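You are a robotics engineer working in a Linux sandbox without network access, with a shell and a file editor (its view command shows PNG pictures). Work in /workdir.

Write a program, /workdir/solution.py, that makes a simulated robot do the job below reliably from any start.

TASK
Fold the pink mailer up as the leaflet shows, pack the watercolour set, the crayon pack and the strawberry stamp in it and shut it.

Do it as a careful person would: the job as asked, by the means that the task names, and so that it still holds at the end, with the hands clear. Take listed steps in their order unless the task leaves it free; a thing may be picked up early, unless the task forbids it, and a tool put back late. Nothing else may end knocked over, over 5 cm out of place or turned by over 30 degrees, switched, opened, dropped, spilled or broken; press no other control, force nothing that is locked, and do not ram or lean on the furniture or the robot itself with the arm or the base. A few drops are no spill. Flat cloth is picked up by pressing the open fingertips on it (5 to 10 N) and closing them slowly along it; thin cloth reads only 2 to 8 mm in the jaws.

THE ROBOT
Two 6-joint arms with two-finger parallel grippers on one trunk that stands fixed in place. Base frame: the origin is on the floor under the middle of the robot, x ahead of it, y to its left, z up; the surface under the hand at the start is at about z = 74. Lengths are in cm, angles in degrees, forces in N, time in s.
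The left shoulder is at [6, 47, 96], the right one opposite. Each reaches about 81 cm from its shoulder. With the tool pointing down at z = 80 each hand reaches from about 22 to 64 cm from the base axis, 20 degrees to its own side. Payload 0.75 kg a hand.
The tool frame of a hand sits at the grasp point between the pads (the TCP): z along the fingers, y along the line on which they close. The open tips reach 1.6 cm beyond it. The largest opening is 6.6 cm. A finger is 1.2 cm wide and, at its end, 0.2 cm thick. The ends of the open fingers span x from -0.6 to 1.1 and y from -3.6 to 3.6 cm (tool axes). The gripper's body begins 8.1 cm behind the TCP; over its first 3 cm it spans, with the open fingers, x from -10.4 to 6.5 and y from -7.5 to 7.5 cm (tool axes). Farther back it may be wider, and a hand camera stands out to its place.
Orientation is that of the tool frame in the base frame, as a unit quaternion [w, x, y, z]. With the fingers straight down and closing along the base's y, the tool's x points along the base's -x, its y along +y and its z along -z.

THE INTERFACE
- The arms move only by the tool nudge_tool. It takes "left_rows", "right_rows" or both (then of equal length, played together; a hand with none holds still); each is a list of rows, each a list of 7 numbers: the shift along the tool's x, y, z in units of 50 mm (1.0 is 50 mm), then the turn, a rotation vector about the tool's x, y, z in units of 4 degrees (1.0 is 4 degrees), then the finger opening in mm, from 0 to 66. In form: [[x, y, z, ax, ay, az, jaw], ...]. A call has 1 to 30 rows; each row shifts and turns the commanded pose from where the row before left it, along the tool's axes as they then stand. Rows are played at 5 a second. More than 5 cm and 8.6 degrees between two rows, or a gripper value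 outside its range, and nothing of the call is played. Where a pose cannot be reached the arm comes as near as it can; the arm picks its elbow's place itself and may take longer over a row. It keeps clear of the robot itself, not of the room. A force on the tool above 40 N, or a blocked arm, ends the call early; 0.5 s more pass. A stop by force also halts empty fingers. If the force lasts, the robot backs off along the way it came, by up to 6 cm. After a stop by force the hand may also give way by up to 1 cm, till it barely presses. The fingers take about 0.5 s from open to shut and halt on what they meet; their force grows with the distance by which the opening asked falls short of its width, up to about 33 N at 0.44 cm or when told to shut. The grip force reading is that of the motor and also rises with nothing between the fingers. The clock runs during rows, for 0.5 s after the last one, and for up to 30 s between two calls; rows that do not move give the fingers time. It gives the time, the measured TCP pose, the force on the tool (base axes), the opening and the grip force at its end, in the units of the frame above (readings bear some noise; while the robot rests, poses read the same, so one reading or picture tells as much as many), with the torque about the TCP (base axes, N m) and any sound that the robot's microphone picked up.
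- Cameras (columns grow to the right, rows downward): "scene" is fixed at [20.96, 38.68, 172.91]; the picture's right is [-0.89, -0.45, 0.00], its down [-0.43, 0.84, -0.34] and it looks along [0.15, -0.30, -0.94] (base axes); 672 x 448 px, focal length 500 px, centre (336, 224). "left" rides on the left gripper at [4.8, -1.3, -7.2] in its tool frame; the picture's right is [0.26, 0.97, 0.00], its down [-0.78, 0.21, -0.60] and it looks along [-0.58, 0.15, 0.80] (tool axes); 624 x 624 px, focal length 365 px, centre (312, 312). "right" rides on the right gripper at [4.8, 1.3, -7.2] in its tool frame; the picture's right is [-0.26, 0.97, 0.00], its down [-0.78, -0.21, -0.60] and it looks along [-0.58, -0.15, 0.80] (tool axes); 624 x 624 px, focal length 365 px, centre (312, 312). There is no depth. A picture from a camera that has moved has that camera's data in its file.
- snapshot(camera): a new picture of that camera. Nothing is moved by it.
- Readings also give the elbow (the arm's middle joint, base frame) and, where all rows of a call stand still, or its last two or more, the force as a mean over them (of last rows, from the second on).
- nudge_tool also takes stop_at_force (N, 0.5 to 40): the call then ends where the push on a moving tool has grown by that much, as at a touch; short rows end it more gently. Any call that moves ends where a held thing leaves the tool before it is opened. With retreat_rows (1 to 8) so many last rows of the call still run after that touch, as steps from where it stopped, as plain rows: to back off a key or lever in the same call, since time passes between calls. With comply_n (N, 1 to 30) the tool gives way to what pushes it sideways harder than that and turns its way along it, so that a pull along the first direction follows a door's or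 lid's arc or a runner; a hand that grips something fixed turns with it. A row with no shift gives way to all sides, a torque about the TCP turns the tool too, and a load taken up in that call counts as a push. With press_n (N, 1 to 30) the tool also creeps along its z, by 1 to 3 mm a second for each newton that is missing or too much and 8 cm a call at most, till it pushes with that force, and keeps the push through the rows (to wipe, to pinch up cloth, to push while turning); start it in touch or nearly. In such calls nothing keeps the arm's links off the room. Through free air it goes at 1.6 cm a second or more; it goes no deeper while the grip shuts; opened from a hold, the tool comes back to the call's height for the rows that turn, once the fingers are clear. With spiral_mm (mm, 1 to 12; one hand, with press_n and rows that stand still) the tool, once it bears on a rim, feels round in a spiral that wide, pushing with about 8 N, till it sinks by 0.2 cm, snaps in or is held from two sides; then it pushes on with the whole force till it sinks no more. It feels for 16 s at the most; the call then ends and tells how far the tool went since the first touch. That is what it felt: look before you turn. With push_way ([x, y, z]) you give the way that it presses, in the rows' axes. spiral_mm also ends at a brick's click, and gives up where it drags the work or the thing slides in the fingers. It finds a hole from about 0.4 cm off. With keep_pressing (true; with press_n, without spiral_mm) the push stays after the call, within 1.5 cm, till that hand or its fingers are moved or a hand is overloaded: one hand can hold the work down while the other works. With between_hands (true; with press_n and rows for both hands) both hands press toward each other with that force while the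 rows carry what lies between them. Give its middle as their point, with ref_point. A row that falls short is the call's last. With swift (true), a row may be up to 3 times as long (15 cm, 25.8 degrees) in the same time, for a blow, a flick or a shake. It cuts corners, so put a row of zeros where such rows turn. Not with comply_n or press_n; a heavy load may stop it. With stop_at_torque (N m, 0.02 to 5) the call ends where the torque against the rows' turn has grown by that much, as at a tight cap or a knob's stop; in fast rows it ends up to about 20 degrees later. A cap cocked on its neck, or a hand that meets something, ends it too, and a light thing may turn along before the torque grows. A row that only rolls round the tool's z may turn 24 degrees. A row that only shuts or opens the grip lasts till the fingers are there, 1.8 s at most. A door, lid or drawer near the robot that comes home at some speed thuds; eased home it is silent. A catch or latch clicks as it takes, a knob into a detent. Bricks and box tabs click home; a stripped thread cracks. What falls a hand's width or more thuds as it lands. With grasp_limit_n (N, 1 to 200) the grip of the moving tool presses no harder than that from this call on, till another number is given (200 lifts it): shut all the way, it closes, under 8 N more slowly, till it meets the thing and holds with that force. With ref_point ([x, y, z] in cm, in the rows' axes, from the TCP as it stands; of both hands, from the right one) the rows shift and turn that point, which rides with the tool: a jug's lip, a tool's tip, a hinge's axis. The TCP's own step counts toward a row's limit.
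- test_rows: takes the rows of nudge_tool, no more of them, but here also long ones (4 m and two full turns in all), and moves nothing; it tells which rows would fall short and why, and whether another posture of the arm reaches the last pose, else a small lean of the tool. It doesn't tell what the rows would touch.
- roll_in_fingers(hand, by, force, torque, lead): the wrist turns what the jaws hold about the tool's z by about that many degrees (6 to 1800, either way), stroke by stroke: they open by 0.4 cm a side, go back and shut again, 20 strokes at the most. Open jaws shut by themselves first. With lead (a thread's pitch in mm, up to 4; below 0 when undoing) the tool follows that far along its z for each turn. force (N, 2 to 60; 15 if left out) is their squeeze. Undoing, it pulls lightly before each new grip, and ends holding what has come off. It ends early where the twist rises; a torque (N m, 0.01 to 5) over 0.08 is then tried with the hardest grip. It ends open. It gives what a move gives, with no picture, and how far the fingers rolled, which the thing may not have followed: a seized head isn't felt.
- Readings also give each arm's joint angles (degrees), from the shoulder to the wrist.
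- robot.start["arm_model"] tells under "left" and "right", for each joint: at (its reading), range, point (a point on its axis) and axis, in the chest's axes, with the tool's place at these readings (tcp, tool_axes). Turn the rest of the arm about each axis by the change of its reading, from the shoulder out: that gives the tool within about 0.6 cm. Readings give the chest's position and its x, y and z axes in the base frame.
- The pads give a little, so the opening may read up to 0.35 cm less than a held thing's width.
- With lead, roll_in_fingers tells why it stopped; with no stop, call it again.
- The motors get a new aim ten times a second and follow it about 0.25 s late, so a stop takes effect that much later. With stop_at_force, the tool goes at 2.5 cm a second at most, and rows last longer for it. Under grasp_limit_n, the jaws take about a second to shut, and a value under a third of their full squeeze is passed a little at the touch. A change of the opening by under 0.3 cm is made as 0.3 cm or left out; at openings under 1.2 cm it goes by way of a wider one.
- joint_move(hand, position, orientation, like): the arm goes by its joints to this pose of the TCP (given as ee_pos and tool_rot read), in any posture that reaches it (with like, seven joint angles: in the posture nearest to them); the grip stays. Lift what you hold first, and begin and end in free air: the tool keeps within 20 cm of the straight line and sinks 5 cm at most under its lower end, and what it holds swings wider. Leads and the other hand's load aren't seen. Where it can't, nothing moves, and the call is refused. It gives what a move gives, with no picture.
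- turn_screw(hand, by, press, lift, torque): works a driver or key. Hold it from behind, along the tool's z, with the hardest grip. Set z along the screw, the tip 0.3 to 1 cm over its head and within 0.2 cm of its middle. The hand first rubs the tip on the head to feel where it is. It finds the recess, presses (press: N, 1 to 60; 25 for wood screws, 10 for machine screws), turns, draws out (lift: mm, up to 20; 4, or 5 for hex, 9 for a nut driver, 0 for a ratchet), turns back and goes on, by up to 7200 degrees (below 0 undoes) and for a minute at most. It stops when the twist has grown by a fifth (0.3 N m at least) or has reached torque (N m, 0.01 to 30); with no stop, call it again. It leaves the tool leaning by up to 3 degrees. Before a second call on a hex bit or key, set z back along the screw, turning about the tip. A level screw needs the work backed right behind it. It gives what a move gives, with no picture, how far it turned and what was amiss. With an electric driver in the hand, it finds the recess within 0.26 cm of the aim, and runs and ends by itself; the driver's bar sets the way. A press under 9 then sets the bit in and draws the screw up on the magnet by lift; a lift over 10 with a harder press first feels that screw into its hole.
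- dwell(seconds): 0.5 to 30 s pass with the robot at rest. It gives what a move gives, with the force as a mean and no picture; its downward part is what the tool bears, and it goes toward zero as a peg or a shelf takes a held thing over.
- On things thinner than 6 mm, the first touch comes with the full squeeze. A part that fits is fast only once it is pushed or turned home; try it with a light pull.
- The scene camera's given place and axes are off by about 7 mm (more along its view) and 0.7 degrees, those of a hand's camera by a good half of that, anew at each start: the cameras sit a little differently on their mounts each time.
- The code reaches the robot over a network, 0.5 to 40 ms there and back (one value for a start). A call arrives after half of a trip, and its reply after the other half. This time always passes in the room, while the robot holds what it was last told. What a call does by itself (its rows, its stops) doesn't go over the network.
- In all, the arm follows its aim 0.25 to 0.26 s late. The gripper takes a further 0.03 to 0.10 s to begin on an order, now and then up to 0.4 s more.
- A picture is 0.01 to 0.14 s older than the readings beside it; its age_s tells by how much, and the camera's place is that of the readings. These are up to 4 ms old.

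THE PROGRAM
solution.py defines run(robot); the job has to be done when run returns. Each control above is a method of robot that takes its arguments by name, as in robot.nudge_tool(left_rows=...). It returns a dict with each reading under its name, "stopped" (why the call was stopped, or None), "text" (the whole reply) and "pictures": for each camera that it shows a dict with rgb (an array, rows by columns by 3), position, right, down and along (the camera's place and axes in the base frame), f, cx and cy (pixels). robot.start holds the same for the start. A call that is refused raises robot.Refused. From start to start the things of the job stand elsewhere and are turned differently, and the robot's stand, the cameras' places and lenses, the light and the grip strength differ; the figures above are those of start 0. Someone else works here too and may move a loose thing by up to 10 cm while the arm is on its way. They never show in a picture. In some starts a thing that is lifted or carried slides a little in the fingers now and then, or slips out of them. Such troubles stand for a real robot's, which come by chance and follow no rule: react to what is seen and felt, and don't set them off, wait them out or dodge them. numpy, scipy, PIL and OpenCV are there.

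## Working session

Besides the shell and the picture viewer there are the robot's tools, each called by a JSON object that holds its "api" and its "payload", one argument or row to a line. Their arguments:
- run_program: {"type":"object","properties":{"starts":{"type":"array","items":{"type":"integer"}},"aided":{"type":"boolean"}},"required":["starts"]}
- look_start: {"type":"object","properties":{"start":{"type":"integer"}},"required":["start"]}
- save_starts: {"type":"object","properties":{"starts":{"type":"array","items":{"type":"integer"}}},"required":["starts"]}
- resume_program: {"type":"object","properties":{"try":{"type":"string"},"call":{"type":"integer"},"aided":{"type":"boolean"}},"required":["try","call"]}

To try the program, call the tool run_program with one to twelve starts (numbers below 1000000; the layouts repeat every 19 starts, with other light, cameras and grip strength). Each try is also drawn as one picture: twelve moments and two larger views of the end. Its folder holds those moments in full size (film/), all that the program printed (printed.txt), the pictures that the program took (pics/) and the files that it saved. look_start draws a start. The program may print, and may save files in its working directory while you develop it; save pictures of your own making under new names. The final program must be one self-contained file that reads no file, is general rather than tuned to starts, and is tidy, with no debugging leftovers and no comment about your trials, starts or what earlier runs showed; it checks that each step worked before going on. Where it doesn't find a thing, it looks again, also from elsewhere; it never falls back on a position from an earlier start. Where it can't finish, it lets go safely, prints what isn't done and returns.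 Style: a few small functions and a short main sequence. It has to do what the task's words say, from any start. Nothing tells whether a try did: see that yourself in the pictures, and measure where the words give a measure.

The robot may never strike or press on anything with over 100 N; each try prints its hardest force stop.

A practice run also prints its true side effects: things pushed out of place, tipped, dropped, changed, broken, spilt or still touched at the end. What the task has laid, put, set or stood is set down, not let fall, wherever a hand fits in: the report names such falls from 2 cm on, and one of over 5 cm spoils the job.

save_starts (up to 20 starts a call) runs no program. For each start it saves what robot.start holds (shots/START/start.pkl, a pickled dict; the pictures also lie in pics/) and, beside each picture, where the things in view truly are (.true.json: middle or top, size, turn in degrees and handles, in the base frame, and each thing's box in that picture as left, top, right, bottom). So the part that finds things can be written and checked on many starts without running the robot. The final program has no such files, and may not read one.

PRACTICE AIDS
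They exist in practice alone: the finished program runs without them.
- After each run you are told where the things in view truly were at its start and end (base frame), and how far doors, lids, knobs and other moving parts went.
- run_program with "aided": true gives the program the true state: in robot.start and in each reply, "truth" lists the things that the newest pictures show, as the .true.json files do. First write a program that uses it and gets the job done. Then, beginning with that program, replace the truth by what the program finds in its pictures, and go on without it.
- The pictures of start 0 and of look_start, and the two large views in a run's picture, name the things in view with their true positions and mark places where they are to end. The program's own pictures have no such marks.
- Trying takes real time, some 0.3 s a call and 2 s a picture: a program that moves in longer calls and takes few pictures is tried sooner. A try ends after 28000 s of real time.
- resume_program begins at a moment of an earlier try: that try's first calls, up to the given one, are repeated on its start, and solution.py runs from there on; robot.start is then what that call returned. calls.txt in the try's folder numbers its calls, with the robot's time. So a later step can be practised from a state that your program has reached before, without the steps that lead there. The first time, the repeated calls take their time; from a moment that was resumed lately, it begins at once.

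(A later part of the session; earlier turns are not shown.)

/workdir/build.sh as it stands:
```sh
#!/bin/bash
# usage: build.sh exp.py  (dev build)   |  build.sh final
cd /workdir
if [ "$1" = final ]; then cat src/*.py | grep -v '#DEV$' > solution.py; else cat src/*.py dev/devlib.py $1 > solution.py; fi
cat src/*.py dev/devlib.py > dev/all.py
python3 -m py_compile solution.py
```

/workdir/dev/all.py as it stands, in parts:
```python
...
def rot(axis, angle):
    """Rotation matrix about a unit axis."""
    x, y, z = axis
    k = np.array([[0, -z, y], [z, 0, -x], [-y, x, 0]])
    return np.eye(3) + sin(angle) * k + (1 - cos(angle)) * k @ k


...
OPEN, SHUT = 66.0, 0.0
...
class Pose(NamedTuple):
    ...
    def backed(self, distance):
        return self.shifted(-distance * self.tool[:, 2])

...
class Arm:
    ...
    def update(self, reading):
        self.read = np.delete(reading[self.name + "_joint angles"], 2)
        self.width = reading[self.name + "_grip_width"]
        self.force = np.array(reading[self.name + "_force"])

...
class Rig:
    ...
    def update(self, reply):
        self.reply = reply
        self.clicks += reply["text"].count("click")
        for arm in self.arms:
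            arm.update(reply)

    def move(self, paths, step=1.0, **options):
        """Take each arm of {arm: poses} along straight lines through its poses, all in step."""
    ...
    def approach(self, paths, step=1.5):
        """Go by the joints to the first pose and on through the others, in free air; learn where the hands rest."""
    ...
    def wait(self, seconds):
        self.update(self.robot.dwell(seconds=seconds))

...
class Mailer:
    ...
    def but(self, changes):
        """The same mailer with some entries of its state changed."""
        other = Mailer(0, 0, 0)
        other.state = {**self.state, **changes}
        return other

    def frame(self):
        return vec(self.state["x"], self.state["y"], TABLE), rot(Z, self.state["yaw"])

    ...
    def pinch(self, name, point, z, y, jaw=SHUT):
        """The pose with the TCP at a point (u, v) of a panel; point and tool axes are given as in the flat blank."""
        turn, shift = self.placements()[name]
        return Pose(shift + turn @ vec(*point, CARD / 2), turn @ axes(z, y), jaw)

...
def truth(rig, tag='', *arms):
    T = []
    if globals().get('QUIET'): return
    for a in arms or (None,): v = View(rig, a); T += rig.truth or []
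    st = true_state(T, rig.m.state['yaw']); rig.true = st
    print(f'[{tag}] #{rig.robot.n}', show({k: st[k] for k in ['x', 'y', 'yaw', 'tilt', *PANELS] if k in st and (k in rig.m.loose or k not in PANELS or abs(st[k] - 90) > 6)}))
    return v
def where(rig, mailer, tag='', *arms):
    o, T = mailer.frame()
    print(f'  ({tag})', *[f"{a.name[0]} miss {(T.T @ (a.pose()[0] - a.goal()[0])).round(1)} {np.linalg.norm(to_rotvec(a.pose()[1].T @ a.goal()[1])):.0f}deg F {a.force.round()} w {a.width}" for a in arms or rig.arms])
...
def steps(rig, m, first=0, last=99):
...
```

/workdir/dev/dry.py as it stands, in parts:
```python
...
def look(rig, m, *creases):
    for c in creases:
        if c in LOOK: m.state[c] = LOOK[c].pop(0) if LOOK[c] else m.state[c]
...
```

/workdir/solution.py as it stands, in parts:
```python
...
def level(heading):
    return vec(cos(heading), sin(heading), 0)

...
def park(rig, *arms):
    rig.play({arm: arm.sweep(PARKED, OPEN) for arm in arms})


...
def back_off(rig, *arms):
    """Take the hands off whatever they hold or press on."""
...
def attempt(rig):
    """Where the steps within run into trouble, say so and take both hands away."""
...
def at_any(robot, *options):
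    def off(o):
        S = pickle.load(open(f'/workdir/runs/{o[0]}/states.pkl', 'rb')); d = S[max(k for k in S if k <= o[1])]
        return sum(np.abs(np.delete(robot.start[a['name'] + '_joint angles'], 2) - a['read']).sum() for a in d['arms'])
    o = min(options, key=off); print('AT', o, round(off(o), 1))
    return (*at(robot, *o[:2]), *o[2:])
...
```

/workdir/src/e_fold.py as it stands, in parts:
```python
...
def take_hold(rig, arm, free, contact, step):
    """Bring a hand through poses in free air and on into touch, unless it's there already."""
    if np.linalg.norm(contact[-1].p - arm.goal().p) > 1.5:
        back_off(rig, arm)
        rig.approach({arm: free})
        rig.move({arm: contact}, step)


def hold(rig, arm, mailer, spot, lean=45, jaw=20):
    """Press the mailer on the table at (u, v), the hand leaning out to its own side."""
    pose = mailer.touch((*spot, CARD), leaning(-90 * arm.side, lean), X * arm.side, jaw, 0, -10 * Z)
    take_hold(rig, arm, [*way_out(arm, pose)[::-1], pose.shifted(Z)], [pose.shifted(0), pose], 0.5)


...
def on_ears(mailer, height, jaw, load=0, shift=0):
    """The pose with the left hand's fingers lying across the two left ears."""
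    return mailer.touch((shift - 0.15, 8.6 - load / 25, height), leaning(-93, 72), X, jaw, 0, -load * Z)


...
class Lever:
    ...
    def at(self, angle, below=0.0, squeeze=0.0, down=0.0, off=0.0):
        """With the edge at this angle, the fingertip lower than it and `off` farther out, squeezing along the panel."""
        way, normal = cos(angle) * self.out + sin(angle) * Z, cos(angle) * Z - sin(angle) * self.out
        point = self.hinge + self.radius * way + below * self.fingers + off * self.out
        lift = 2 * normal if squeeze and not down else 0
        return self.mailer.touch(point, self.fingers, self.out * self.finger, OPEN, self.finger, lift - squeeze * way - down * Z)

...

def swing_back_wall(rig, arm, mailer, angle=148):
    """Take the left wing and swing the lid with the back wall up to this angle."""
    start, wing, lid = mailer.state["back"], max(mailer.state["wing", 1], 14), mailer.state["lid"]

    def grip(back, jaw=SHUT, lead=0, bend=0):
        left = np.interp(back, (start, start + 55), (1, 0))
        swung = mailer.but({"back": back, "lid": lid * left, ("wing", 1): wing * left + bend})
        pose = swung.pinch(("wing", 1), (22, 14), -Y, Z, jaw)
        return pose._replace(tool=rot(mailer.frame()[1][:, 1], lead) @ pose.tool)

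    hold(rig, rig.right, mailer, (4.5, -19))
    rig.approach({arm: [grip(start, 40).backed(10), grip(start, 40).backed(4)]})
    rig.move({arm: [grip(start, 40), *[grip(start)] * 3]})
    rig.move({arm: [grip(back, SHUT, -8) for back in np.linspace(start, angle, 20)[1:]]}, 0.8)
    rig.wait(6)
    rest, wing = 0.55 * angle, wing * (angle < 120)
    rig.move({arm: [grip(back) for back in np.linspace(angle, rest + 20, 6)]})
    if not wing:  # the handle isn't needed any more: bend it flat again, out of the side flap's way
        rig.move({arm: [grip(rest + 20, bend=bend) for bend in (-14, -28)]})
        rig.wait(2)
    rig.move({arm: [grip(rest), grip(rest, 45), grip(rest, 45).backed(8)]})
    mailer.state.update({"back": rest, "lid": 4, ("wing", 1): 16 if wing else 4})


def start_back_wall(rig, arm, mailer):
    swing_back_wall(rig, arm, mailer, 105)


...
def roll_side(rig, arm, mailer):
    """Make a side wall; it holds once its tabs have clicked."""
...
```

```bash
cd /workdir; ls runs/100_start52 runs/100_start52/film runs/100_start52/pics | head -80
```

```text
runs/100_start52:
calls.txt
film
film.png
log.txt
pics
printed.txt
solution.py
states.pkl

runs/100_start52/film:
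00_653s.png
01_665s.png
02_667s.png
03_667s.png
04_669s.png
05_670s.png
06_672s.png
07_673s.png
08_673s.png
09_673s.png
10_681s.png
11_686s.png

runs/100_start52/pics:
276_right.json
276_right.png
281_scene.json
281_scene.png
282_left.json
282_left.png
284_scene.json
284_scene.png
285_left.json
285_left.png
287_scene.json
287_scene.png
288_left.json
288_left.png
290_scene.json
290_scene.png
291_left.json
291_left.png
293_scene.json
293_scene.png
294_left.json
294_left.png
296_scene.json
296_scene.png
297_left.json
297_left.png
298_scene.json
298_scene.png
302_scene.json
302_scene.png
```

View /workdir/runs/100_start52/film.png

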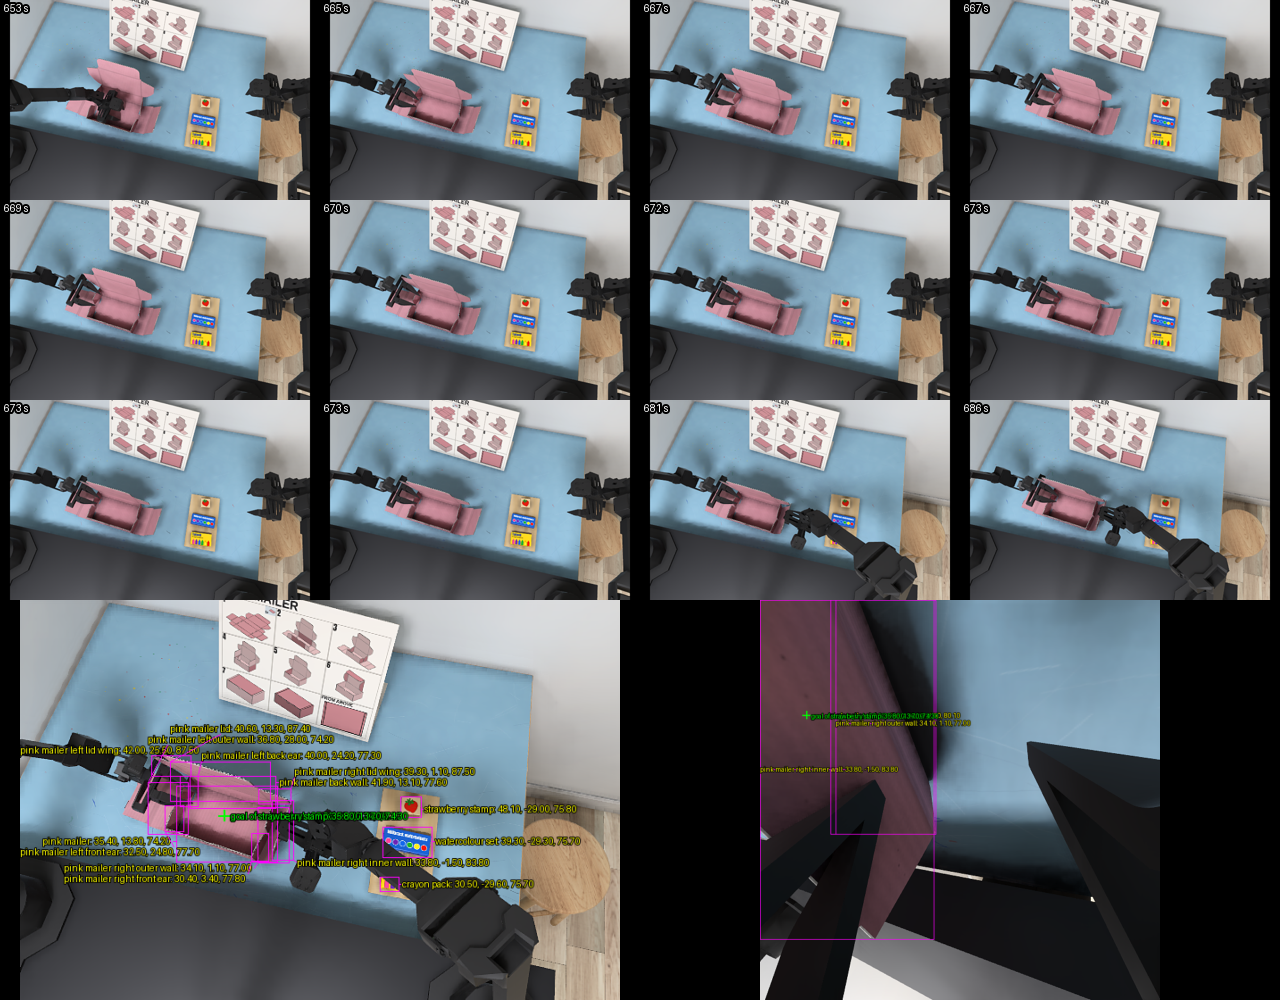

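```bash
cd /workdir; python3 - <<'EOF'
import re
p='src/e_fold.py'; s=open(p).read()
old=s[s.index('def swing_back_wall'):s.index('def start_back_wall')]
new='''def swing_back_wall(rig, arm, mailer, angle=148):
    """Take the left wing and swing the lid with the back wall up to this angle."""
    start, wing, lid = mailer.state["back"], max(mailer.state["wing", 1], 14), mailer.state["lid"]

    def grip(back, jaw=SHUT, lead=0, bend=0):
        left = np.interp(back, (start, start + 55), (1, 0))
        swung = mailer.but({"back": back, "lid": lid * left + bend, ("wing", 1): wing * left + bend})
        pose = swung.pinch(("wing", 1), (22, 14), -Y, Z, jaw)
        return pose._replace(tool=rot(mailer.frame()[1][:, 1], lead) @ pose.tool)

    hold(rig, rig.right, mailer, (4.5, -19))
    rig.approach({arm: [grip(start, 40).backed(10), grip(start, 40).backed(4)]})
    rig.move({arm: [grip(start, 40), *[grip(start)] * 3]})
    rig.move({arm: [grip(back, SHUT, -8) for back in np.linspace(start, angle, 20)[1:]]}, 0.8)
    rig.wait(6)
    rest, wing = 0.55 * angle, wing * (angle < 120)
    rig.move({arm: [grip(back) for back in np.linspace(angle, rest + 20, 6)]})
    if not wing:  # the handle isn't needed any more: bend wing and lid back, out of the side flaps' way
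        rig.move({arm: [grip(rest + 20, bend=bend) for bend in (-14, -28)]})
        rig.wait(2)
        truth(rig, "bent", None); where(rig, mailer, "", arm)  #DEV
    rig.move({arm: [grip(rest), grip(rest, 45), grip(rest, 45).backed(8)]})
    mailer.state.update({"back": rest, "lid": 4 if wing else -2, ("wing", 1): 16 if wing else 4})


'''
open(p,'w').write(s.replace(old,new))
EOF
cat > dev/e48.py <<'EOF'
VERBOSE=True
def hold_ears(rig, mailer):
    arm = rig.left
    first = (6.8, OPEN, 0, -0.2), (6.5, OPEN, 3, -0.2), (6.2, 48, 4, -0.4), (5.9, 32, 4, -0.6)
    take_hold(rig, arm, [on_ears(mailer, 13, OPEN).backed(5), on_ears(mailer, 8.2, OPEN)], [on_ears(mailer, *p) for p in first], 0.3)
    truth(rig, 'first', None); where(rig, mailer, '', arm)
    rig.move({arm: [on_ears(mailer, 6.4, 32, 0, -0.1), on_ears(mailer, 8, 32, 0, 0), on_ears(mailer, 8, 56, 0, 1.5)]}, 0.6)
    truth(rig, 'lifted', None); where(rig, mailer, '', arm)
    for p in (6.8, 56, 2, 1.5), (6.4, 44, 4, 1.2), (6.1, 32, 6, 1), (5.8, 24, 7, 0.9):
        rig.move({arm: [on_ears(mailer, *p)]}, 0.3)
        truth(rig, str(p), None); where(rig, mailer, '', arm)
def run(robot):
    rig, m = at(robot, '093_start55', 125)
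    steps(rig, m, 4, 10)
EOF
./build.sh dev/e48.py
```

```text
(no output)
```

{"api": "resume_program", "payload": {
  "try": "093_start55",
  "call": 125,
  "aided": true
}}

```text
start 55: the program ran to its end; ended at 927 s after 286 calls; force stops 2, the hardest at 46 N; side effects: prize left front ear is still touched; picture: runs/101_start55/film.png
truly, at the start (base frame, cm): pink mailer middle [32.9, 12.6, 74.1], turned -81.0 degrees; watercolour set middle [39.8, -30.0, 75.7], turned 59.0 degrees; pink mailer inside top [33.3, 12.7, 74.3], turned -81.0 degrees; crayon pack middle [47.5, -34.3, 75.7], turned 64.0 degrees; strawberry stamp middle [32.2, -25.7, 75.8], turned 66.0 degrees; prize board middle [39.8, -30.0, 74.4], turned 61.0 degrees; pink mailer front wall middle [23.0, 11.0, 74.1], turned to 0.0 degrees (shut 90.0, open 0.0); pink mailer right front ear middle [25.3, -2.3, 74.1], turned to -0.0 degrees (shut 90.0, open 0.0); pink mailer right outer wall middle [35.2, -1.4, 74.1], turned to 0.0 degrees (shut 90.0, open 0.0); pink mailer right inner wall middle [36.4, -8.8, 74.1], turned to 0.0 degrees (shut 90.0, open 0.0); pink mailer right wall top middle [35.8, -5.1, 74.1], turned to 0.0 degrees (shut 90.0, open 0.0); pink mailer back wall middle [42.9, 14.2, 74.1], turned to -0.0 degrees (shut 90.0, open 0.0); pink mailer right back ear middle [44.9, 0.9, 74.1], turned to 0.0 degrees (shut 90.0, open 0.0); pink mailer left front ear middle [21.0, 24.4, 74.1], turned to -0.0 degrees (shut 90.0, open 0.0); pink mailer left outer wall middle [30.7, 26.7, 74.1], turned to 0.0 degrees (shut 90.0, open 0.0); pink mailer left wall top middle [30.1, 30.4, 74.1], turned to 0.0 degrees (shut 90.0, open 0.0)
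truly, at the end (base frame, cm): pink mailer middle [36.0, 10.7, 74.1], turned -99.0 degrees; watercolour set middle [39.8, -30.0, 75.7], turned 59.0 degrees; pink mailer inside top [36.4, 10.6, 74.3], turned -99.0 degrees; crayon pack middle [47.5, -34.3, 75.7], turned 64.0 degrees; strawberry stamp middle [32.2, -25.7, 75.8], turned 66.0 degrees; pink mailer left front ear middle [34.2, 21.5, 77.3], turned to 92.7 degrees (shut 90.0, open 0.0); pink mailer left back ear middle [42.3, 20.7, 78.1], turned to 81.7 degrees (shut 90.0, open 0.0); pink mailer left outer wall middle [38.3, 24.8, 74.2], turned to 0.2 degrees (shut 90.0, open 0.0); pink mailer left wall top middle [38.9, 28.5, 74.2], turned to 0.8 degrees (shut 90.0, open 0.0); pink mailer left lid wing middle [45.7, 20.4, 87.7], turned to 56.0 degrees (shut 90.0, open 0.0); pink mailer front wall middle [29.6, 11.7, 77.5], turned to 92.0 degrees (shut 90.0, open 0.0); pink mailer left inner wall middle [39.5, 32.1, 74.2], turned to -0.0 degrees (shut 90.0, open 0.0); pink mailer back wall middle [43.4, 9.5, 77.5], turned to 75.6 degrees (shut 90.0, open 0.0); pink mailer lid middle [45.9, 9.1, 87.0], turned to -1.0 degrees (shut 90.0, open 0.0); pink mailer right front ear middle [30.9, 1.2, 77.3], turned to 95.8 degrees (shut 90.0, open 0.0); pink mailer right back ear middle [38.8, -0.9, 78.1], turned to 80.6 degrees (shut 90.0, open 0.0)
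truly, parts that move: pink mailer front wall turns from 90 (shut) to 0 (open) degrees: 0 at the start, 0 to 92 on the way, 92 at the end; pink mailer right front ear turns from 90 (shut) to 0 (open) degrees: -0 at the start, -16.6 to 143.2 on the way, 95.8 at the end; pink mailer right outer wall turns from 90 (shut) to 0 (open) degrees: 0 at the start, -2.4 to 72.2 on the way, 9.6 at the end; pink mailer right inner wall turns from 90 (shut) to 0 (open) degrees: 0 at the start, 0 to 47.6 on the way, 26.7 at the end; pink mailer right wall top turns from 90 (shut) to 0 (open) degrees: 0 at the start, -0.6 to 13.9 on the way, 1 at the end; pink mailer back wall turns from 90 (shut) to 0 (open) degrees: -0 at the start, -0 to 92 on the way, 75.6 at the end; pink mailer right back ear turns from 90 (shut) to 0 (open) degrees: 0 at the start, -5 to 141.2 on the way, 80.6 at the end; pink mailer left front ear turns from 90 (shut) to 0 (open) degrees: -0 at the start, -16.6 to 150.1 on the way, 92.7 at the end
```

```bash
cd /workdir; for d in $(ls -d runs/* | tail -1); do echo "## $d"; cat $d/log.txt | cut -c1-220; done
```

```text
## runs/101_start55
resumed from state 125 at call 125
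== 4 swing_back_wall from call 125
Starting over: the left hand can't reach [52.  24.9 88.4]
   at ['fold:1399', 'swing_back_wall:910', 'move:278'] 137
[trouble] #138 x=40.8 y=12.4 yaw=-4 front=87 back=98 lid=5 Rfe=-17
[look] #144 t=388 x=40.9 y=12.3 yaw=-3 front=89 back=80 Lfe=-16 Lw=18 Rfe=-17 e=0.98
== 5 turn_ears from call 144
[look] #162 t=449 x=40.9 y=12.2 yaw=-3 front=76 back=70 Lfe=84 Lbe=86 Lw=26 Rfe=-16 e=0.96
== 6 turn_ears from call 162
[look] #181 t=515 x=40.7 y=12.1 yaw=-3 front=77 back=70 Lfe=84 Lbe=83 Lw=23 Rfe=84 Rbe=86(!81) e=0.97
== 7 kink_flap from call 181
  (slid) l miss [-0.3 -0.  -0.1] 0deg F [12. -2.  4.] w 1.21 r miss [-0.2 -0.3  0. ] 0deg F [10.  6.  6.] w 1.21
[look] #191 t=541 x=35.2 y=11.7 yaw=-5 front=75 back=71 Lfe=87 Lbe=84 Lw=24 Rfe=87 Rbe=84 e=0.97
[look] #203 t=577 x=35.2 y=11.7 yaw=-5 front=77 back=71 Lfe=87 Lbe=83 Lw=23 Rfe=87 Rbe=86(!81) Ri=21 e=0.97
== 8 lift_flap from call 203
[look] #212 t=605 x=35.1 y=11.7 yaw=-5 front=77 back=70 Lfe=87 Lbe=83 Lw=24 Rfe=87 Rbe=88(!81) Ro=38 Ri=20 e=0.96
== 9 roll_side from call 212
[first] #217 x=34.9 y=11.9 yaw=-5 front=86 back=80 lid=4 Lfe=86 Lbe=81 Lw=24 Rfe=83
  () l miss [0.4 0.  0.2] 1deg F [10. -0. 15.] w 3.01
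[lifted] #219 x=34.8 y=11.9 yaw=-5 front=85 back=75 lid=4 Lfe=84 Lbe=81 Lw=23 Rbe=81
  () l miss [-0.1 -0.1  0.2] 1deg F [-9.  1.  7.] w 5.61
[(6.8, 56, 2, 1.5)] #221 x=34.8 y=11.9 yaw=-5 front=85 back=75 lid=4 Lfe=84 Lbe=81 Lw=22 Rbe=81
  () l miss [-0.1  0.1  0. ] 1deg F [-10.   2.   9.] w 5.59
[(6.4, 44, 4, 1.2)] #223 x=35.1 y=12.0 yaw=-6 front=85 back=87 lid=4 Lfe=83 Lbe=81 Lw=15 Rbe=82
  () l miss [-0.3  0.2 -0.1] 1deg F [ 4. -0.  9.] w 4.4
[(6.1, 32, 6, 1)] #225 x=35.0 y=12.0 yaw=-6 front=85 back=92 lid=4 Lfe=83 Lbe=81 Lw=11 Rbe=88
  () l miss [-0.2  0.2 -0.1] 1deg F [ 2.  3. 15.] w 3.1
[(5.8, 24, 7, 0.9)] #227 x=34.8 y=12.0 yaw=-6 front=85 back=92 lid=4 Lfe=83 Lbe=81 Lw=12 Rbe=88
  () l miss [0.1 0.2 0.2] 2deg F [ 2.  4. 20.] w 2.4
[held] #228 x=34.8 y=12.0 yaw=-6 front=85 back=92 lid=4 Lfe=83 Lbe=81 Lw=12 Rbe=88
  () l miss [0.1 0.2 0.2] 2deg F [ 2.  4. 20.] w 2.4 r miss [-0.1 -0.5  0.3] 1deg F [ 4.  1. -1.] w 6.6
[up] #232 x=34.8 y=12.0 yaw=-6 front=84 back=92 lid=4 Lfe=83 Lbe=82 Lw=12 Rfe=83 Ro=54 Rt=3 Ri=24
  () l miss [0.1 0.1 0.1] 2deg F [ 1.  3. 20.] w 2.42 r miss [0.2 0.  0.1] 0deg F [-6. -9.  2.] w 6.34
[over] #234 x=37.0 y=19.2 yaw=-11 front=80 back=90 Lfe=150 Lbe=128 Rfe=83 Rbe=86 Rw=7 Ro=46 Rt=11 Ri=37
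  () l miss [-0.   0.7 -1. ] 2deg F [6. 8. 6.] w 2.4 r miss [ 0.4 -0.4  0.2] 0deg F [-12. -25.   7.] w 4.8
[low] #236 x=36.8 y=25.7 yaw=-7 front=73 back=72 Lfe=121 Lbe=81 Rfe=83 Rbe=81 Rw=4 Ro=27 Rt=6 Ri=46
  () r miss [0.2 0.1 0.3] 0deg F [ -8. -20.   3.] w 3.7
[squeezed] #238 x=37.0 y=26.7 yaw=-8 front=73 back=72 Lfe=92 Lbe=81 Rfe=83 Rbe=81 Rw=4 Ro=29 Ri=30
  () r miss [ 0.2 -0.1  0.1] 0deg F [10. 21. -6.] w 0.0
[seated] #240 x=37.1 y=26.7 yaw=-8 front=73 back=72 Lfe=92 Lbe=81 Rfe=83 Rbe=81 Rw=4 Ro=24 Ri=28
  () r miss [-0.  -0.8 -0.6] 2deg F [-10. -17.  25.] w 0.0
STOP stopped in row 2 (right hand): the force on the tool passed its limit at 46 N (the reading [ 0.9 -0.4 -1. ] [-2.4 -3.5  1.6]
  aligned left [0. 0. 0.] 652.2 None
  aligned right [0.  0.  0.1] 652.9 None
Starting over: stopped in row 2 (right hand): the force on the tool passed its limit at 46 N (the readings are from after the stop); the commanded pose is now the measured one
   at ['fold:1399', 'roll_side:1067', 'roll_over:1051', 'seat_tabs:1024', 'move:283', '_play2:1515'] 244
[trouble] #245 x=37.1 y=26.7 yaw=-8 front=73 back=72 Lfe=92 Lbe=81 Rfe=83 Rbe=81 Rw=4 Ro=25 Ri=27
MOVED [ 37.2  28.4 -11.3] [35.1 11.7 -5.3]
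[look] #250 t=661 x=37.4 y=26.6 yaw=-8 front=75 back=76 lid=-6(!-0) Lfe=97(!73) Lbe=98(!81) Lw=55 Rfe=88 Rbe=66 Ro=26 Rt=28 Ri=0 e=0.93
[look] #260 t=681 x=34.7 y=12.1 yaw=-6 front=90 back=73 Lfe=95(!73) Lbe=97(!81) Lw=59 Rfe=88 Rbe=72 Ro=29 Rt=30 Ri=-6 e=0.94
[first] #264 x=35.2 y=12.1 yaw=-7 front=90 back=78 Lfe=76 Lbe=82 Lw=57 Rfe=84 Rbe=81
  () l miss [ 0.3 -0.2  0.2] 1deg F [ 6.  2. 18.] w 3.21
[lifted] #266 x=35.2 y=12.1 yaw=-7 front=88 back=75 Lfe=75 Lbe=82 Lw=57 Rbe=81
  () l miss [ 0.  -0.1 -0.1] 1deg F [-10.   0.   7.] w 5.61
[(6.8, 56, 2, 1.5)] #268 x=35.2 y=12.1 yaw=-7 front=88 back=73 Lfe=75 Lbe=82 Lw=57 Rbe=81
  () l miss [ 0.2 -0.  -0. ] 2deg F [-6.  4. 12.] w 5.54
[(6.4, 44, 4, 1.2)] #270 x=35.6 y=12.1 yaw=-8 front=88 back=84 Lfe=75 Lbe=83 Lw=57 Rfe=83
  () l miss [ 0.2 -0.  -0.2] 1deg F [ 8.  0. 10.] w 4.33
[(6.1, 32, 6, 1)] #272 x=35.7 y=12.1 yaw=-8 front=90 back=80 Lfe=76 Lbe=82 Lw=57 Rfe=84
  () l miss [ 0.2 -0.  -0. ] 1deg F [ 3.  2. 19.] w 3.17
[(5.8, 24, 7, 0.9)] #274 x=35.7 y=12.1 yaw=-8 front=92 back=79 Lfe=78 Lbe=82 Lw=57 Rfe=83 Rbe=81
  () l miss [ 0.2 -0.1  0.1] 1deg F [-1.  3. 25.] w 2.33
[held] #275 x=35.7 y=12.1 yaw=-8 front=92 back=79 Lfe=78 Lbe=82 Lw=57 Rfe=83 Rbe=81
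  () l miss [ 0.2 -0.1  0.1] 1deg F [-1.  3. 25.] w 2.33 r miss [-0.4 -0.3  0.3] 0deg F [3. 0. 0.] w 6.6
[up] #279 x=35.7 y=12.1 yaw=-8 front=92 back=79 Lfe=79 Lbe=82 Lw=57 Rfe=83 Rbe=81 Ri=27
  () l miss [ 0.1 -0.1  0.1] 1deg F [-0.  1. 24.] w 2.31 r miss [0.1 0.1 0.2] 0deg F [-5. -8.  3.] w 6.6
[over] #281 x=35.7 y=12.1 yaw=-8 front=92 back=79 Lfe=79 Lbe=82 Lw=57 Rfe=83 Rbe=81 Rw=4
  () l miss [ 0.1 -0.1  0.2] 1deg F [ 0.  1. 24.] w 2.29 r miss [0.1 0.2 0.2] 0deg F [ -8. -13.   1.] w 4.99
[low] #283 x=35.7 y=12.1 yaw=-8 front=92 back=79 Lfe=79 Lbe=82 Lw=57 Rfe=84 Rbe=81 Ri=27
  () r miss [0.2 0.2 0.1] 0deg F [ -9. -16.   3.] w 3.89
[squeezed] #285 x=35.7 y=12.1 yaw=-8 front=92 back=79 Lfe=79 Lbe=82 Lw=57 Rfe=90 Rbe=81 Ro=11 Ri=27
  () r miss [0.1 0.2 0.1] 0deg F [ 5. 11. -1.] w 0.22
[seated] #287 x=35.7 y=12.1 yaw=-8 front=92 back=79 Lfe=79 Lbe=82 Lw=57 Rfe=89 Rbe=81 Ro=11 Ri=27
  () r miss [ 0.1  0.  -0.4] 0deg F [ 9. 19. 18.] w 0.33
STOP stopped in row 13 (left hand): the force on the tool passed its limit at 40 N (the reading [-0.4  0.3  0.7] [-2.  -5.1  1.5]
  aligned left [ 0.  -0.   0.1] 723.1 None
  aligned right [ 0.  0. -0.] 723.8 None
Starting over: stopped in row 13 (left hand): the force on the tool passed its limit at 40 N (the readings are from after the stop); the commanded pose is now the measured one
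   at ['fold:1399', 'roll_side:1067', 'roll_over:1051', 'seat_tabs:1023', 'move:283', '_play2:1515'] 290
[trouble] #291 x=35.8 y=12.1 yaw=-8 front=92 back=78 Lfe=80 Lbe=82 Lw=57 Rfe=89 Rbe=81 Ro=11 Ri=27
[look] #296 t=732 x=36.0 y=11.1 yaw=-9 front=86 back=79 Lfe=93(!73) Lbe=106(!82) Lw=59 Rfe=88 Rbe=60 Ro=11 Rt=35 Ri=-6 e=0.89
[first] #300 x=35.9 y=11.2 yaw=-9 front=91 back=79 Lfe=76 Lbe=82 Lw=57 Rfe=83
  () l miss [ 0.3 -0.   0.1] 1deg F [ 7.  1. 13.] w 3.1
[lifted] #302 x=36.0 y=11.2 yaw=-10 front=88 back=72 Lfe=75 Lbe=82 Lw=57 Rbe=81
  () l miss [ 0.  -0.   0.1] 0deg F [-12.   1.   7.] w 5.61
[(6.8, 56, 2, 1.5)] #304 x=36.0 y=11.2 yaw=-10 front=88 back=71 Lfe=75 Lbe=82 Lw=57 Rbe=81
  () l miss [0.3 0.1 0.1] 2deg F [-12.   2.  12.] w 5.57
[(6.4, 44, 4, 1.2)] #306 x=36.4 y=11.1 yaw=-11 front=88 back=86 Lfe=76 Lbe=83 Lw=56 Rfe=83
  () l miss [-0.1  0.1 -0.2] 1deg F [4. 0. 9.] w 4.38
[(6.1, 32, 6, 1)] #308 x=36.4 y=11.1 yaw=-11 front=91 back=86 Lfe=76 Lbe=83 Lw=56 Rfe=83
  () l miss [ 0.1  0.2 -0.1] 0deg F [ 2.  2. 16.] w 3.17
[(5.8, 24, 7, 0.9)] #310 x=36.4 y=11.1 yaw=-11 front=92 back=83 Lfe=78 Lbe=82 Lw=56 Rfe=83
  () l miss [-0.   0.1  0.1] 1deg F [ 5.  4. 19.] w 2.44
[held] #311 x=36.4 y=11.1 yaw=-11 front=92 back=83 Lfe=78 Lbe=82 Lw=56 Rfe=83
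  () l miss [-0.   0.1  0.1] 1deg F [ 5.  4. 19.] w 2.44 r miss [-0.3 -0.1 -0.1] 0deg F [ 6.  0. -2.] w 6.6
[up] #315 x=36.4 y=11.1 yaw=-11 front=92 back=83 Lfe=78 Lbe=82 Lw=56 Rfe=83 Rbe=81 Ri=27
  () l miss [-0.   0.1  0.1] 1deg F [ 2.  2. 18.] w 2.4 r miss [-0.1 -0.1 -0.1] 0deg F [-6. -8.  3.] w 6.6
[over] #317 x=36.4 y=11.1 yaw=-11 front=92 back=83 Lfe=78 Lbe=82 Lw=56 Rfe=83 Rbe=81 Rw=5
  () l miss [-0.   0.1  0.1] 1deg F [ 2.  2. 19.] w 2.38 r miss [0.2 0.1 0.1] 0deg F [ -8. -13.   1.] w 5.1
[low] #319 x=36.4 y=11.1 yaw=-11 front=92 back=83 Lfe=79 Lbe=82 Lw=56 Rfe=83 Rbe=81 Ri=27
  () r miss [ 0.2 -0.   0.1] 0deg F [-11. -22.   5.] w 3.85
[squeezed] #321 x=36.4 y=11.1 yaw=-11 front=92 back=83 Lfe=79 Lbe=83 Lw=56 Rfe=86 Rbe=81 Ro=3 Ri=27
  () r miss [ 0.3 -0.2 -0. ] 0deg F [10. 18.  0.] w 0.35
[seated] #323 x=36.4 y=11.1 yaw=-11 front=92 back=83 Lfe=79 Lbe=83 Lw=56 Rfe=87 Rbe=81 Ro=3 Ri=27
  () r miss [ 0.2 -0.2 -0.4] 0deg F [-4. -7. 20.] w 0.37
[squeezed] #327 x=36.5 y=11.1 yaw=-11 front=92 back=78 Lfe=82 Lbe=82 Lw=56 Rfe=90 Rbe=81 Ro=9 Ri=27
  () r miss [0.4 0.  0.2] 1deg F [ 2. -1. -2.] w 0.22
[seated] #329 x=36.5 y=10.9 yaw=-11 front=92 back=77 Lfe=82 Lbe=82 Lw=56 Rfe=90 Rbe=81 Ro=9 Ri=27
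  () r miss [ 0.3 -0.1 -0.4] 0deg F [ 1.  0. 19.] w 0.33
[squeezed] #333 x=36.6 y=10.8 yaw=-11 front=92 back=76 Lfe=84 Lbe=82 Lw=56 Rfe=92 Rbe=81 Ro=9 Ri=27
  () r miss [ 0.4 -0.1  0.1] 0deg F [ 4.  7. -0.] w 0.22
[seated] #335 x=36.6 y=10.8 yaw=-11 front=92 back=76 Lfe=84 Lbe=82 Lw=56 Rfe=92 Rbe=81 Ro=9 Ri=27
  () r miss [ 0.2 -0.  -0.4] 0deg F [ 4.  5. 17.] w 0.33
[squeezed] #339 x=36.6 y=10.6 yaw=-12 front=92 back=76 Lfe=86 Lbe=82 Lw=56 Rfe=94 Rbe=81 Ro=9 Ri=27
  () r miss [ 0.3 -0.  -0.2] 0deg F [ 7. 12. -3.] w 0.2
[seated] #341 x=36.6 y=10.5 yaw=-12 front=92 back=76 Lfe=86 Lbe=82 Lw=56 Rfe=94 Rbe=81 Ro=9 Ri=27
  () r miss [ 0.3 -0.2 -0.4] 0deg F [-2. -5. 24.] w 0.29
[look] #348 t=817 x=36.9 y=10.2 yaw=-12 front=95 back=73 Lfe=94(!86) Lbe=108(!82) Lw=58 Rfe=88(!94) Rbe=62(!81) Ro=6 Rt=35 Ri=-7 e=0.92
  (slid) l miss [-0.2 -0.1 -0.1] 0deg F [12. -7.  3.] w 1.17 r miss [-0.   0.2  0.1] 1deg F [-4. -8. 14.] w 1.14
[look] #358 t=842 x=35.4 y=11.5 yaw=-7 front=90 back=77 Lfe=94(!86) Lbe=99(!81) Lw=57 Rfe=89 Rbe=65 Ro=9 Rt=37 Ri=-10 e=0.95
[first] #362 x=35.5 y=11.5 yaw=-7 front=92 back=78 Lfe=88 Lbe=82 Lw=56 Rfe=83 Rbe=81
  () l miss [0.3 0.  0.2] 1deg F [ 8.  0. 14.] w 3.19
[lifted] #364 x=35.5 y=11.5 yaw=-8 front=88 back=73 Lfe=86 Lbe=82 Lw=56 Rbe=81
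  () l miss [-0.  0.  0.] 0deg F [-10.   1.   7.] w 5.57
[(6.8, 56, 2, 1.5)] #366 x=35.5 y=11.5 yaw=-8 front=88 back=71 Lfe=86 Lbe=82 Lw=56 Rbe=81
  () l miss [0.2 0.1 0.1] 2deg F [-11.   3.  13.] w 5.52
[(6.4, 44, 4, 1.2)] #368 x=35.9 y=11.5 yaw=-8 front=88 back=84 Lfe=86 Lbe=84 Lw=56 Rfe=83
  () l miss [-0.1  0.1 -0.1] 1deg F [4. 1. 9.] w 4.36
[(6.1, 32, 6, 1)] #370 x=35.9 y=11.5 yaw=-8 front=90 back=86 Lfe=88 Lbe=84 Lw=56 Rfe=83
  () l miss [-0.   0.1 -0.1] 1deg F [ 2.  2. 15.] w 3.06
[(5.8, 24, 7, 0.9)] #372 x=35.8 y=11.5 yaw=-8 front=92 back=87 Lfe=88 Lbe=83 Lw=56 Rfe=83
  () l miss [0.  0.1 0. ] 1deg F [ 6.  1. 16.] w 2.35
[held] #373 x=35.8 y=11.5 yaw=-8 front=92 back=87 Lfe=88 Lbe=83 Lw=56 Rfe=83
  () l miss [0.  0.1 0. ] 1deg F [ 6.  1. 16.] w 2.35 r miss [-0.1 -0.2  0.3] 1deg F [ 4.  0. -2.] w 6.6
[up] #377 x=35.8 y=11.5 yaw=-8 front=92 back=88 Lfe=89 Lbe=84 Lw=56 Rfe=83 Rbe=81 Ro=3 Ri=27
  () l miss [ 0.   0.1 -0. ] 1deg F [ 4.  1. 17.] w 2.31 r miss [0.2 0.1 0.1] 1deg F [-6. -9.  2.] w 6.6
[over] #379 x=35.8 y=11.5 yaw=-8 front=92 back=88 Lfe=90 Lbe=84 Lw=56 Rfe=83 Rbe=81 Rw=5 Ro=3
  () l miss [-0.   0.1 -0. ] 1deg F [ 3.  2. 17.] w 2.29 r miss [0.2 0.1 0. ] 0deg F [ -7. -13.   1.] w 4.91
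[low] #381 x=35.8 y=11.5 yaw=-8 front=92 back=88 Lfe=90 Lbe=84 Lw=56 Rfe=85 Rbe=81 Ro=3 Ri=27
  () r miss [ 0.2  0.1 -0. ] 0deg F [ -9. -19.   3.] w 3.92
[squeezed] #383 x=35.8 y=11.5 yaw=-8 front=92 back=88 Lfe=90 Lbe=84 Lw=56 Rfe=91 Rbe=81 Ro=9 Ri=27
  () r miss [ 0.2  0.  -0.1] 1deg F [11. 22. -1.] w 0.2
[seated] #385 x=35.8 y=11.5 yaw=-8 front=92 back=88 Lfe=90 Lbe=84 Lw=56 Rfe=89 Rbe=81 Ro=9 Ri=27
  () r miss [ 0.  -0.1 -0.4] 0deg F [-6. -7. 20.] w 0.33
[squeezed] #389 x=35.8 y=11.3 yaw=-8 front=92 back=78 Lfe=90 Lbe=82 Lw=56 Rfe=93 Rbe=81 Ro=9 Ri=27
  () r miss [0.5 0.  0.2] 0deg F [ 6. 10. -1.] w 0.22
[seated] #391 x=35.8 y=11.2 yaw=-8 front=92 back=78 Lfe=90 Lbe=82 Lw=56 Rfe=92 Rbe=81 Ro=9 Ri=27
  () r miss [ 0.2 -0.1 -0.4] 0deg F [ 4.  7. 20.] w 0.31
[squeezed] #395 x=35.9 y=11.1 yaw=-9 front=92 back=77 Lfe=91 Lbe=82 Lw=56 Rfe=95 Rbe=81 Ro=9 Ri=27
  () r miss [0.4 0.1 0.2] 1deg F [ 4.  5. -1.] w 0.22
[seated] #397 x=35.9 y=11.1 yaw=-9 front=92 back=76 Lfe=91 Lbe=82 Lw=56 Rfe=94 Rbe=81 Ro=9 Ri=27
  () r miss [ 0.2 -0.  -0.3] 1deg F [ 3.  4. 16.] w 0.33
[squeezed] #401 x=35.9 y=11.0 yaw=-9 front=92 back=76 Lfe=92 Lbe=82 Lw=56 Rfe=97 Rbe=81 Ro=10 Ri=27
  () r miss [0.5 0.1 0.2] 1deg F [ 1.  1. -2.] w 0.26
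[seated] #403 x=35.9 y=10.9 yaw=-9 front=92 back=76 Lfe=92 Lbe=82 Lw=56 Rfe=96 Rbe=81 Ro=10 Ri=27
  () r miss [ 0.2 -0.1 -0.4] 1deg F [ 7. 10. 27.] w 0.35
[look] #410 t=926 x=36.2 y=10.4 yaw=-9 front=96 back=77 Lfe=95 Lbe=97(!82) Lw=56 Rfe=89(!96) Rbe=67(!81) Ro=7 Rt=30 Ri=3 e=0.92
FAILED Trouble("roll side with the right hand doesn't work") ['steps:1561', 'fold:1395'] 410
[failed] #411 x=36.0 y=10.7 yaw=-9 front=92 back=76 Lfe=93 Lbe=82 Lw=56 Rfe=96 Rbe=81
```

```bash
cd /workdir; python3 - <<'EOF'
p='src/e_fold.py'; s=open(p).read()
s=s.replace('"lid": lid * left + bend, ("wing", 1): wing * left + bend','"lid": lid * left, ("wing", 1): wing * left + bend')
s=s.replace("bend wing and lid back, out of the side flaps' way","bend it flat again, out of the side flap's way")
s=s.replace('        truth(rig, "bent", None); where(rig, mailer, "", arm)  #DEV\n','')
s=s.replace('"lid": 4 if wing else -2,','"lid": 4,')
open(p,'w').write(s)
EOF
grep -h -E "^\[(rest|waited)" runs/09[5-8]*/log.txt | cut -c1-120; grep -h "^PLAN" runs/09[5-8]*/solution.py
cat > dev/e47.py <<'EOF'
VERBOSE=False
def lean_lid(rig, arm, mailer):
    def grip(lid, jaw):
        return mailer.but({"back": 90, "lid": lid}).pinch("lid", (23, 9 * arm.side), level(-100 * arm.side), Z * arm.side, jaw)
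    rig.approach({arm: [grip(4, OPEN).backed(14), grip(4, OPEN).backed(8)]})
    rig.move({arm: [grip(4, OPEN), grip(0, 10), grip(-15, 10), grip(-32, 10)]})
    rig.wait(2)
    truth(rig, 'leant', None); where(rig, mailer, '')
    rig.move({arm: [grip(-20, 10), grip(-6, 10), grip(-6, 50), grip(-6, 50).backed(12)]})
    truth(rig, 'left', None); where(rig, mailer, '')
def hold_ears(rig, mailer):
    arm = rig.left
    first = (6.8, OPEN, 0, -0.2), (6.5, OPEN, 3, -0.2), (6.2, 48, 4, -0.4), (5.9, 32, 4, -0.6)
    take_hold(rig, arm, [on_ears(mailer, 13, OPEN).backed(5), on_ears(mailer, 8.2, OPEN)], [on_ears(mailer, *p) for p in first], 0.3)
    rig.move({arm: [on_ears(mailer, 6.4, 32, 0, -0.1), on_ears(mailer, 8, 32, 0, 0), on_ears(mailer, 8, 56, 0, 1.5)]}, 0.6)
    truth(rig, 'lifted', None)
    rig.move({arm: [on_ears(mailer, *p) for p in ((6.8, 56, 2, 1.5), (6.4, 44, 4, 1.2), (6.1, 32, 6, 1), (5.8, 24, 7, 0.9))]}, 0.3)
    truth(rig, 'held', None); where(rig, mailer, '', arm)
    lean_lid(rig, rig.right, mailer)
def run(robot):
    rig, m = at_any(robot, ('093_start54', 240), ('093_start52', 229), ('093_start53', 213))[:2]
    back_off(rig, rig.right)
    with attempt(rig):
        roll_side(rig, rig.right, m)
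        park(rig, rig.right)
    look(rig, m)
EOF
./build.sh dev/e47.py; cat dev/dryf.sh; sed -n 1,200p dev/dry.py | head -120
```

```text
[waited] #151 x=40.9 y=12.4 yaw=-4 front=87 back=143 lid=13 Lfe=-17 Lbe=-15 Lw=3 Rbe=-15
[rest] #156 x=40.8 y=12.4 yaw=-4 front=87 back=83 lid=3 Lbe=-3 Rfe=-17 Rbe=-3
[rest] #158 x=40.8 y=12.4 yaw=-4 front=87 back=83 lid=3 Rfe=-16
[waited] #148 x=40.9 y=12.4 yaw=-4 front=87 back=143 lid=12 Lfe=-17 Lbe=-14 Lw=-22 Rbe=-14
[rest] #151 x=40.8 y=12.4 yaw=-4 front=87 back=82 Rfe=-17
[rest] #153 x=40.8 y=12.4 yaw=-4 front=87 back=82 Rfe=-17
PLAN = dict(spot=(22, 14), marks=[(148, -8), (148, 0), (150, 4), (153, 6)])
PLAN = dict(spot=(18.3, 13.2), marks=[(146, 0), (150, 0), (153, 0)], bend=-24)
#!/bin/bash
cd /workdir; ./build.sh $1 && python3 dev/dry.py $2 | grep -v '^drag:.*\(dummy-wing\|finger-back ear\|rail-plate 2\)'
"""kinematic dry run of solution.py: catches unreachable poses, typos and tight clearances"""
import sys, os, io, contextlib, traceback
os.makedirs('/tmp/dry', exist_ok=True); os.chdir('/tmp/dry')
g = {'__name__': 'sol', 'DRY': True}
exec(compile(open('/workdir/solution.py').read(), 'solution.py', 'exec'), g)
exec(open('/workdir/dev/clear.py').read(), g)
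np = g['np']; LIM = float(sys.argv[1]) if len(sys.argv) > 1 else 1.2
class Fake:
    start = {}; Refused = Exception
    def __getattr__(self, n): return lambda **k: {}
margins = g['MARGINS'] = []; notes = g['NOTES'] = {}
def play(self, tracks, carrying=False, **o):
    where = [f for f in traceback.extract_stack() if f.filename == 'solution.py' and f.name not in ('move', 'approach', 'park', 'run', 'steps', 'fold', 'take_hold', 'let_go', 'bring')][-2:]
    tag = g['STAGE'][0] + ' ' + '/'.join(f'{f.name}:{f.lineno}' for f in where)
    n = max(len(t) for t in tracks.values()); g['TIPS'] = traceback.extract_stack()[-2].name != 'move'; tag += ' SWEEP' * g['TIPS']
    for i in range(n):
        for arm, track in tracks.items():
            q, jaw, arm.push = track[min(i, len(track) - 1)]
            arm.aim = arm.read = q; arm.jaw = jaw; arm.width = jaw / 10 or g.get("DRY_WIDTH", 4.98)
            d = np.minimum(q - g['JOINT_LOW'], g['JOINT_HIGH'] - q); margins.append((round(d.min()), tag, arm.name, int(d.argmin()) + 1, q.round(0)))
        if LIM > 0 and (i % 2 == 0 or i == n - 1 or g['TIPS']):
            for arm in tracks:
                other = self.left if arm is self.right else self.right
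                O = np.vstack(list(g['hand_points'](other, other.aim, other.jaw).values()))
                for k, c in g['clearances'](self, self.m, arm, arm.aim, arm.jaw, O).items():
                    if c < (LIM + 1.5 if k[1] in ('plate', 'other hand') or g['TIPS'] else LIM - 0.7 if k[0] == 'finger' else LIM): d = notes.setdefault((tag, arm.name[0]), {}); d[k] = min(c, d.get(k, 9))
    self.reply = {'text': '', 'stopped': None}
    return True
g["Rig"].align = lambda s: None; g["Rig"].play = play; g['Rig'].update = lambda s, r: None
for n in ('truth', 'relook', 'checkpoint', 'where', 'look', 'check', 'report'): g[n] = lambda *a, **k: None
def look(rig, m, *creases):
    for c in creases:
        if c in LOOK: m.state[c] = LOOK[c].pop(0) if LOOK[c] else m.state[c]
LOOK = g.get('DRY_LOOK', {}); g['look'] = look
g.update(g.get('DRY_STUBS', {}))
buf = io.StringIO(); g['STAGE'] = ['']
def pr(*a, **k):
    if a and a[0] == '==': g['STAGE'][0] = str(a[1])
    print(*a, **k)
g['print'] = pr
try:
    with contextlib.redirect_stdout(buf): g['run'](Fake())
    print('dry ok; least margin', min(margins, key=lambda x: x[0]) if margins else None)
except Exception:
    print(''.join(l for l in traceback.format_exc().splitlines(True)[-12:] if '^^' not in l and '~~' not in l))
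for (tag, a), d in notes.items(): print(tag, a, '; '.join(f"{k[0]}-{k[1] if isinstance(k[1], str) else k[1][0] + ' ' + 'LR'[k[1][1] < 0]} {c:.1f}" for k, c in d.items()))
```

{"api": "resume_program", "payload": {
  "try": "093_start54",
  "call": 240,
  "aided": true
}}

```text
start 54: the program ran to its end; ended at 801 s after 52 calls; force stops 0; side effects: prize left front ear is still touched; picture: runs/102_start54/film.png
truly, at the start (base frame, cm): pink mailer middle [29.3, 2.2, 74.2], turned -76.0 degrees; watercolour set middle [35.6, -26.6, 75.7], turned -94.0 degrees; pink mailer inside top [29.7, 2.3, 74.3], turned -76.0 degrees; crayon pack middle [26.8, -26.2, 75.8], turned -89.0 degrees; strawberry stamp middle [44.4, -27.0, 75.8], turned -87.0 degrees; prize board middle [35.6, -26.6, 74.5], turned -92.0 degrees; pink mailer right inner wall middle [34.5, -18.8, 74.1], turned to -0.0 degrees (shut 90.0, open 0.0); pink mailer front wall middle [19.6, -0.1, 74.1], turned to 0.0 degrees (shut 90.0, open 0.0); pink mailer right outer wall middle [32.7, -11.6, 74.2], turned to 0.0 degrees (shut 90.0, open 0.0); pink mailer back wall middle [39.1, 4.6, 74.2], turned to -0.0 degrees (shut 90.0, open 0.0); pink mailer right front ear middle [22.9, -13.2, 74.1], turned to -0.0 degrees (shut 90.0, open 0.0); pink mailer right wall top middle [33.6, -15.2, 74.2], turned to -0.0 degrees (shut 90.0, open 0.0); pink mailer right back ear middle [42.2, -8.5, 74.2], turned to -0.0 degrees (shut 90.0, open 0.0); pink mailer left outer wall middle [26.0, 16.1, 74.2], turned to -0.0 degrees (shut 90.0, open 0.0); pink mailer left front ear middle [16.5, 13.0, 74.1], turned to 0.0 degrees (shut 90.0, open 0.0); pink mailer left back ear middle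 [35.8, 17.7, 74.2], turned to 0.0 degrees (shut 90.0, open 0.0)
truly, at the end (base frame, cm): pink mailer middle [35.9, 11.9, 74.1], turned -91.0 degrees; watercolour set middle [35.1, -26.2, 75.7], turned -95.0 degrees; pink mailer inside top [36.3, 11.9, 74.3], turned -91.0 degrees; crayon pack middle [26.4, -25.9, 75.7], turned -89.0 degrees; strawberry stamp middle [43.9, -26.6, 75.8], turned -88.0 degrees; pink mailer left front ear middle [32.5, 22.4, 77.3], turned to 91.8 degrees (shut 90.0, open 0.0); pink mailer left back ear middle [40.3, 23.0, 77.8], turned to 78.1 degrees (shut 90.0, open 0.0); pink mailer left outer wall middle [36.2, 26.2, 74.2], turned to 0.4 degrees (shut 90.0, open 0.0); pink mailer left wall top middle [36.2, 29.9, 74.2], turned to 0.8 degrees (shut 90.0, open 0.0); pink mailer front wall middle [29.4, 12.0, 77.5], turned to 91.5 degrees (shut 90.0, open 0.0); pink mailer left lid wing middle [45.7, 24.0, 87.2], turned to -2.8 degrees (shut 90.0, open 0.0); pink mailer back wall middle [43.1, 11.8, 77.5], turned to 81.3 degrees (shut 90.0, open 0.0); pink mailer left inner wall middle [36.3, 33.6, 74.3], turned to 0.1 degrees (shut 90.0, open 0.0); pink mailer lid middle [45.3, 11.8, 87.1], turned to -6.9 degrees (shut 90.0, open 0.0); pink mailer right inner wall middle [35.8, 3.3, 78.7], turned to 99.4 degrees (shut 90.0, open 0.0); pink mailer right wall top middle [35.7, 1.2, 81.2], turned to 46.7 degrees (shut 90.0, open 0.0)
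truly, parts that move: pink mailer right inner wall turns from 90 (shut) to 0 (open) degrees: -0 at the start, -0 to 134.4 on the way, 99.4 at the end; pink mailer front wall turns from 90 (shut) to 0 (open) degrees: 0 at the start, 0 to 91.5 on the way, 91.5 at the end; pink mailer right outer wall turns from 90 (shut) to 0 (open) degrees: 0 at the start, 0 to 90.4 on the way, 89.7 at the end; pink mailer back wall turns from 90 (shut) to 0 (open) degrees: -0 at the start, -0 to 92.1 on the way, 81.3 at the end; pink mailer right front ear turns from 90 (shut) to 0 (open) degrees: -0 at the start, -0 to 90.7 on the way, 89.6 at the end; pink mailer right wall top turns from 90 (shut) to 0 (open) degrees: -0 at the start, -0 to 60.3 on the way, 46.7 at the end; pink mailer right back ear turns from 90 (shut) to 0 (open) degrees: -0 at the start, -0 to 92.4 on the way, 89.6 at the end; pink mailer left outer wall turns from 90 (shut) to 0 (open) degrees: -0 at the start, -0 to 2 on the way, 0.4 at the end
```

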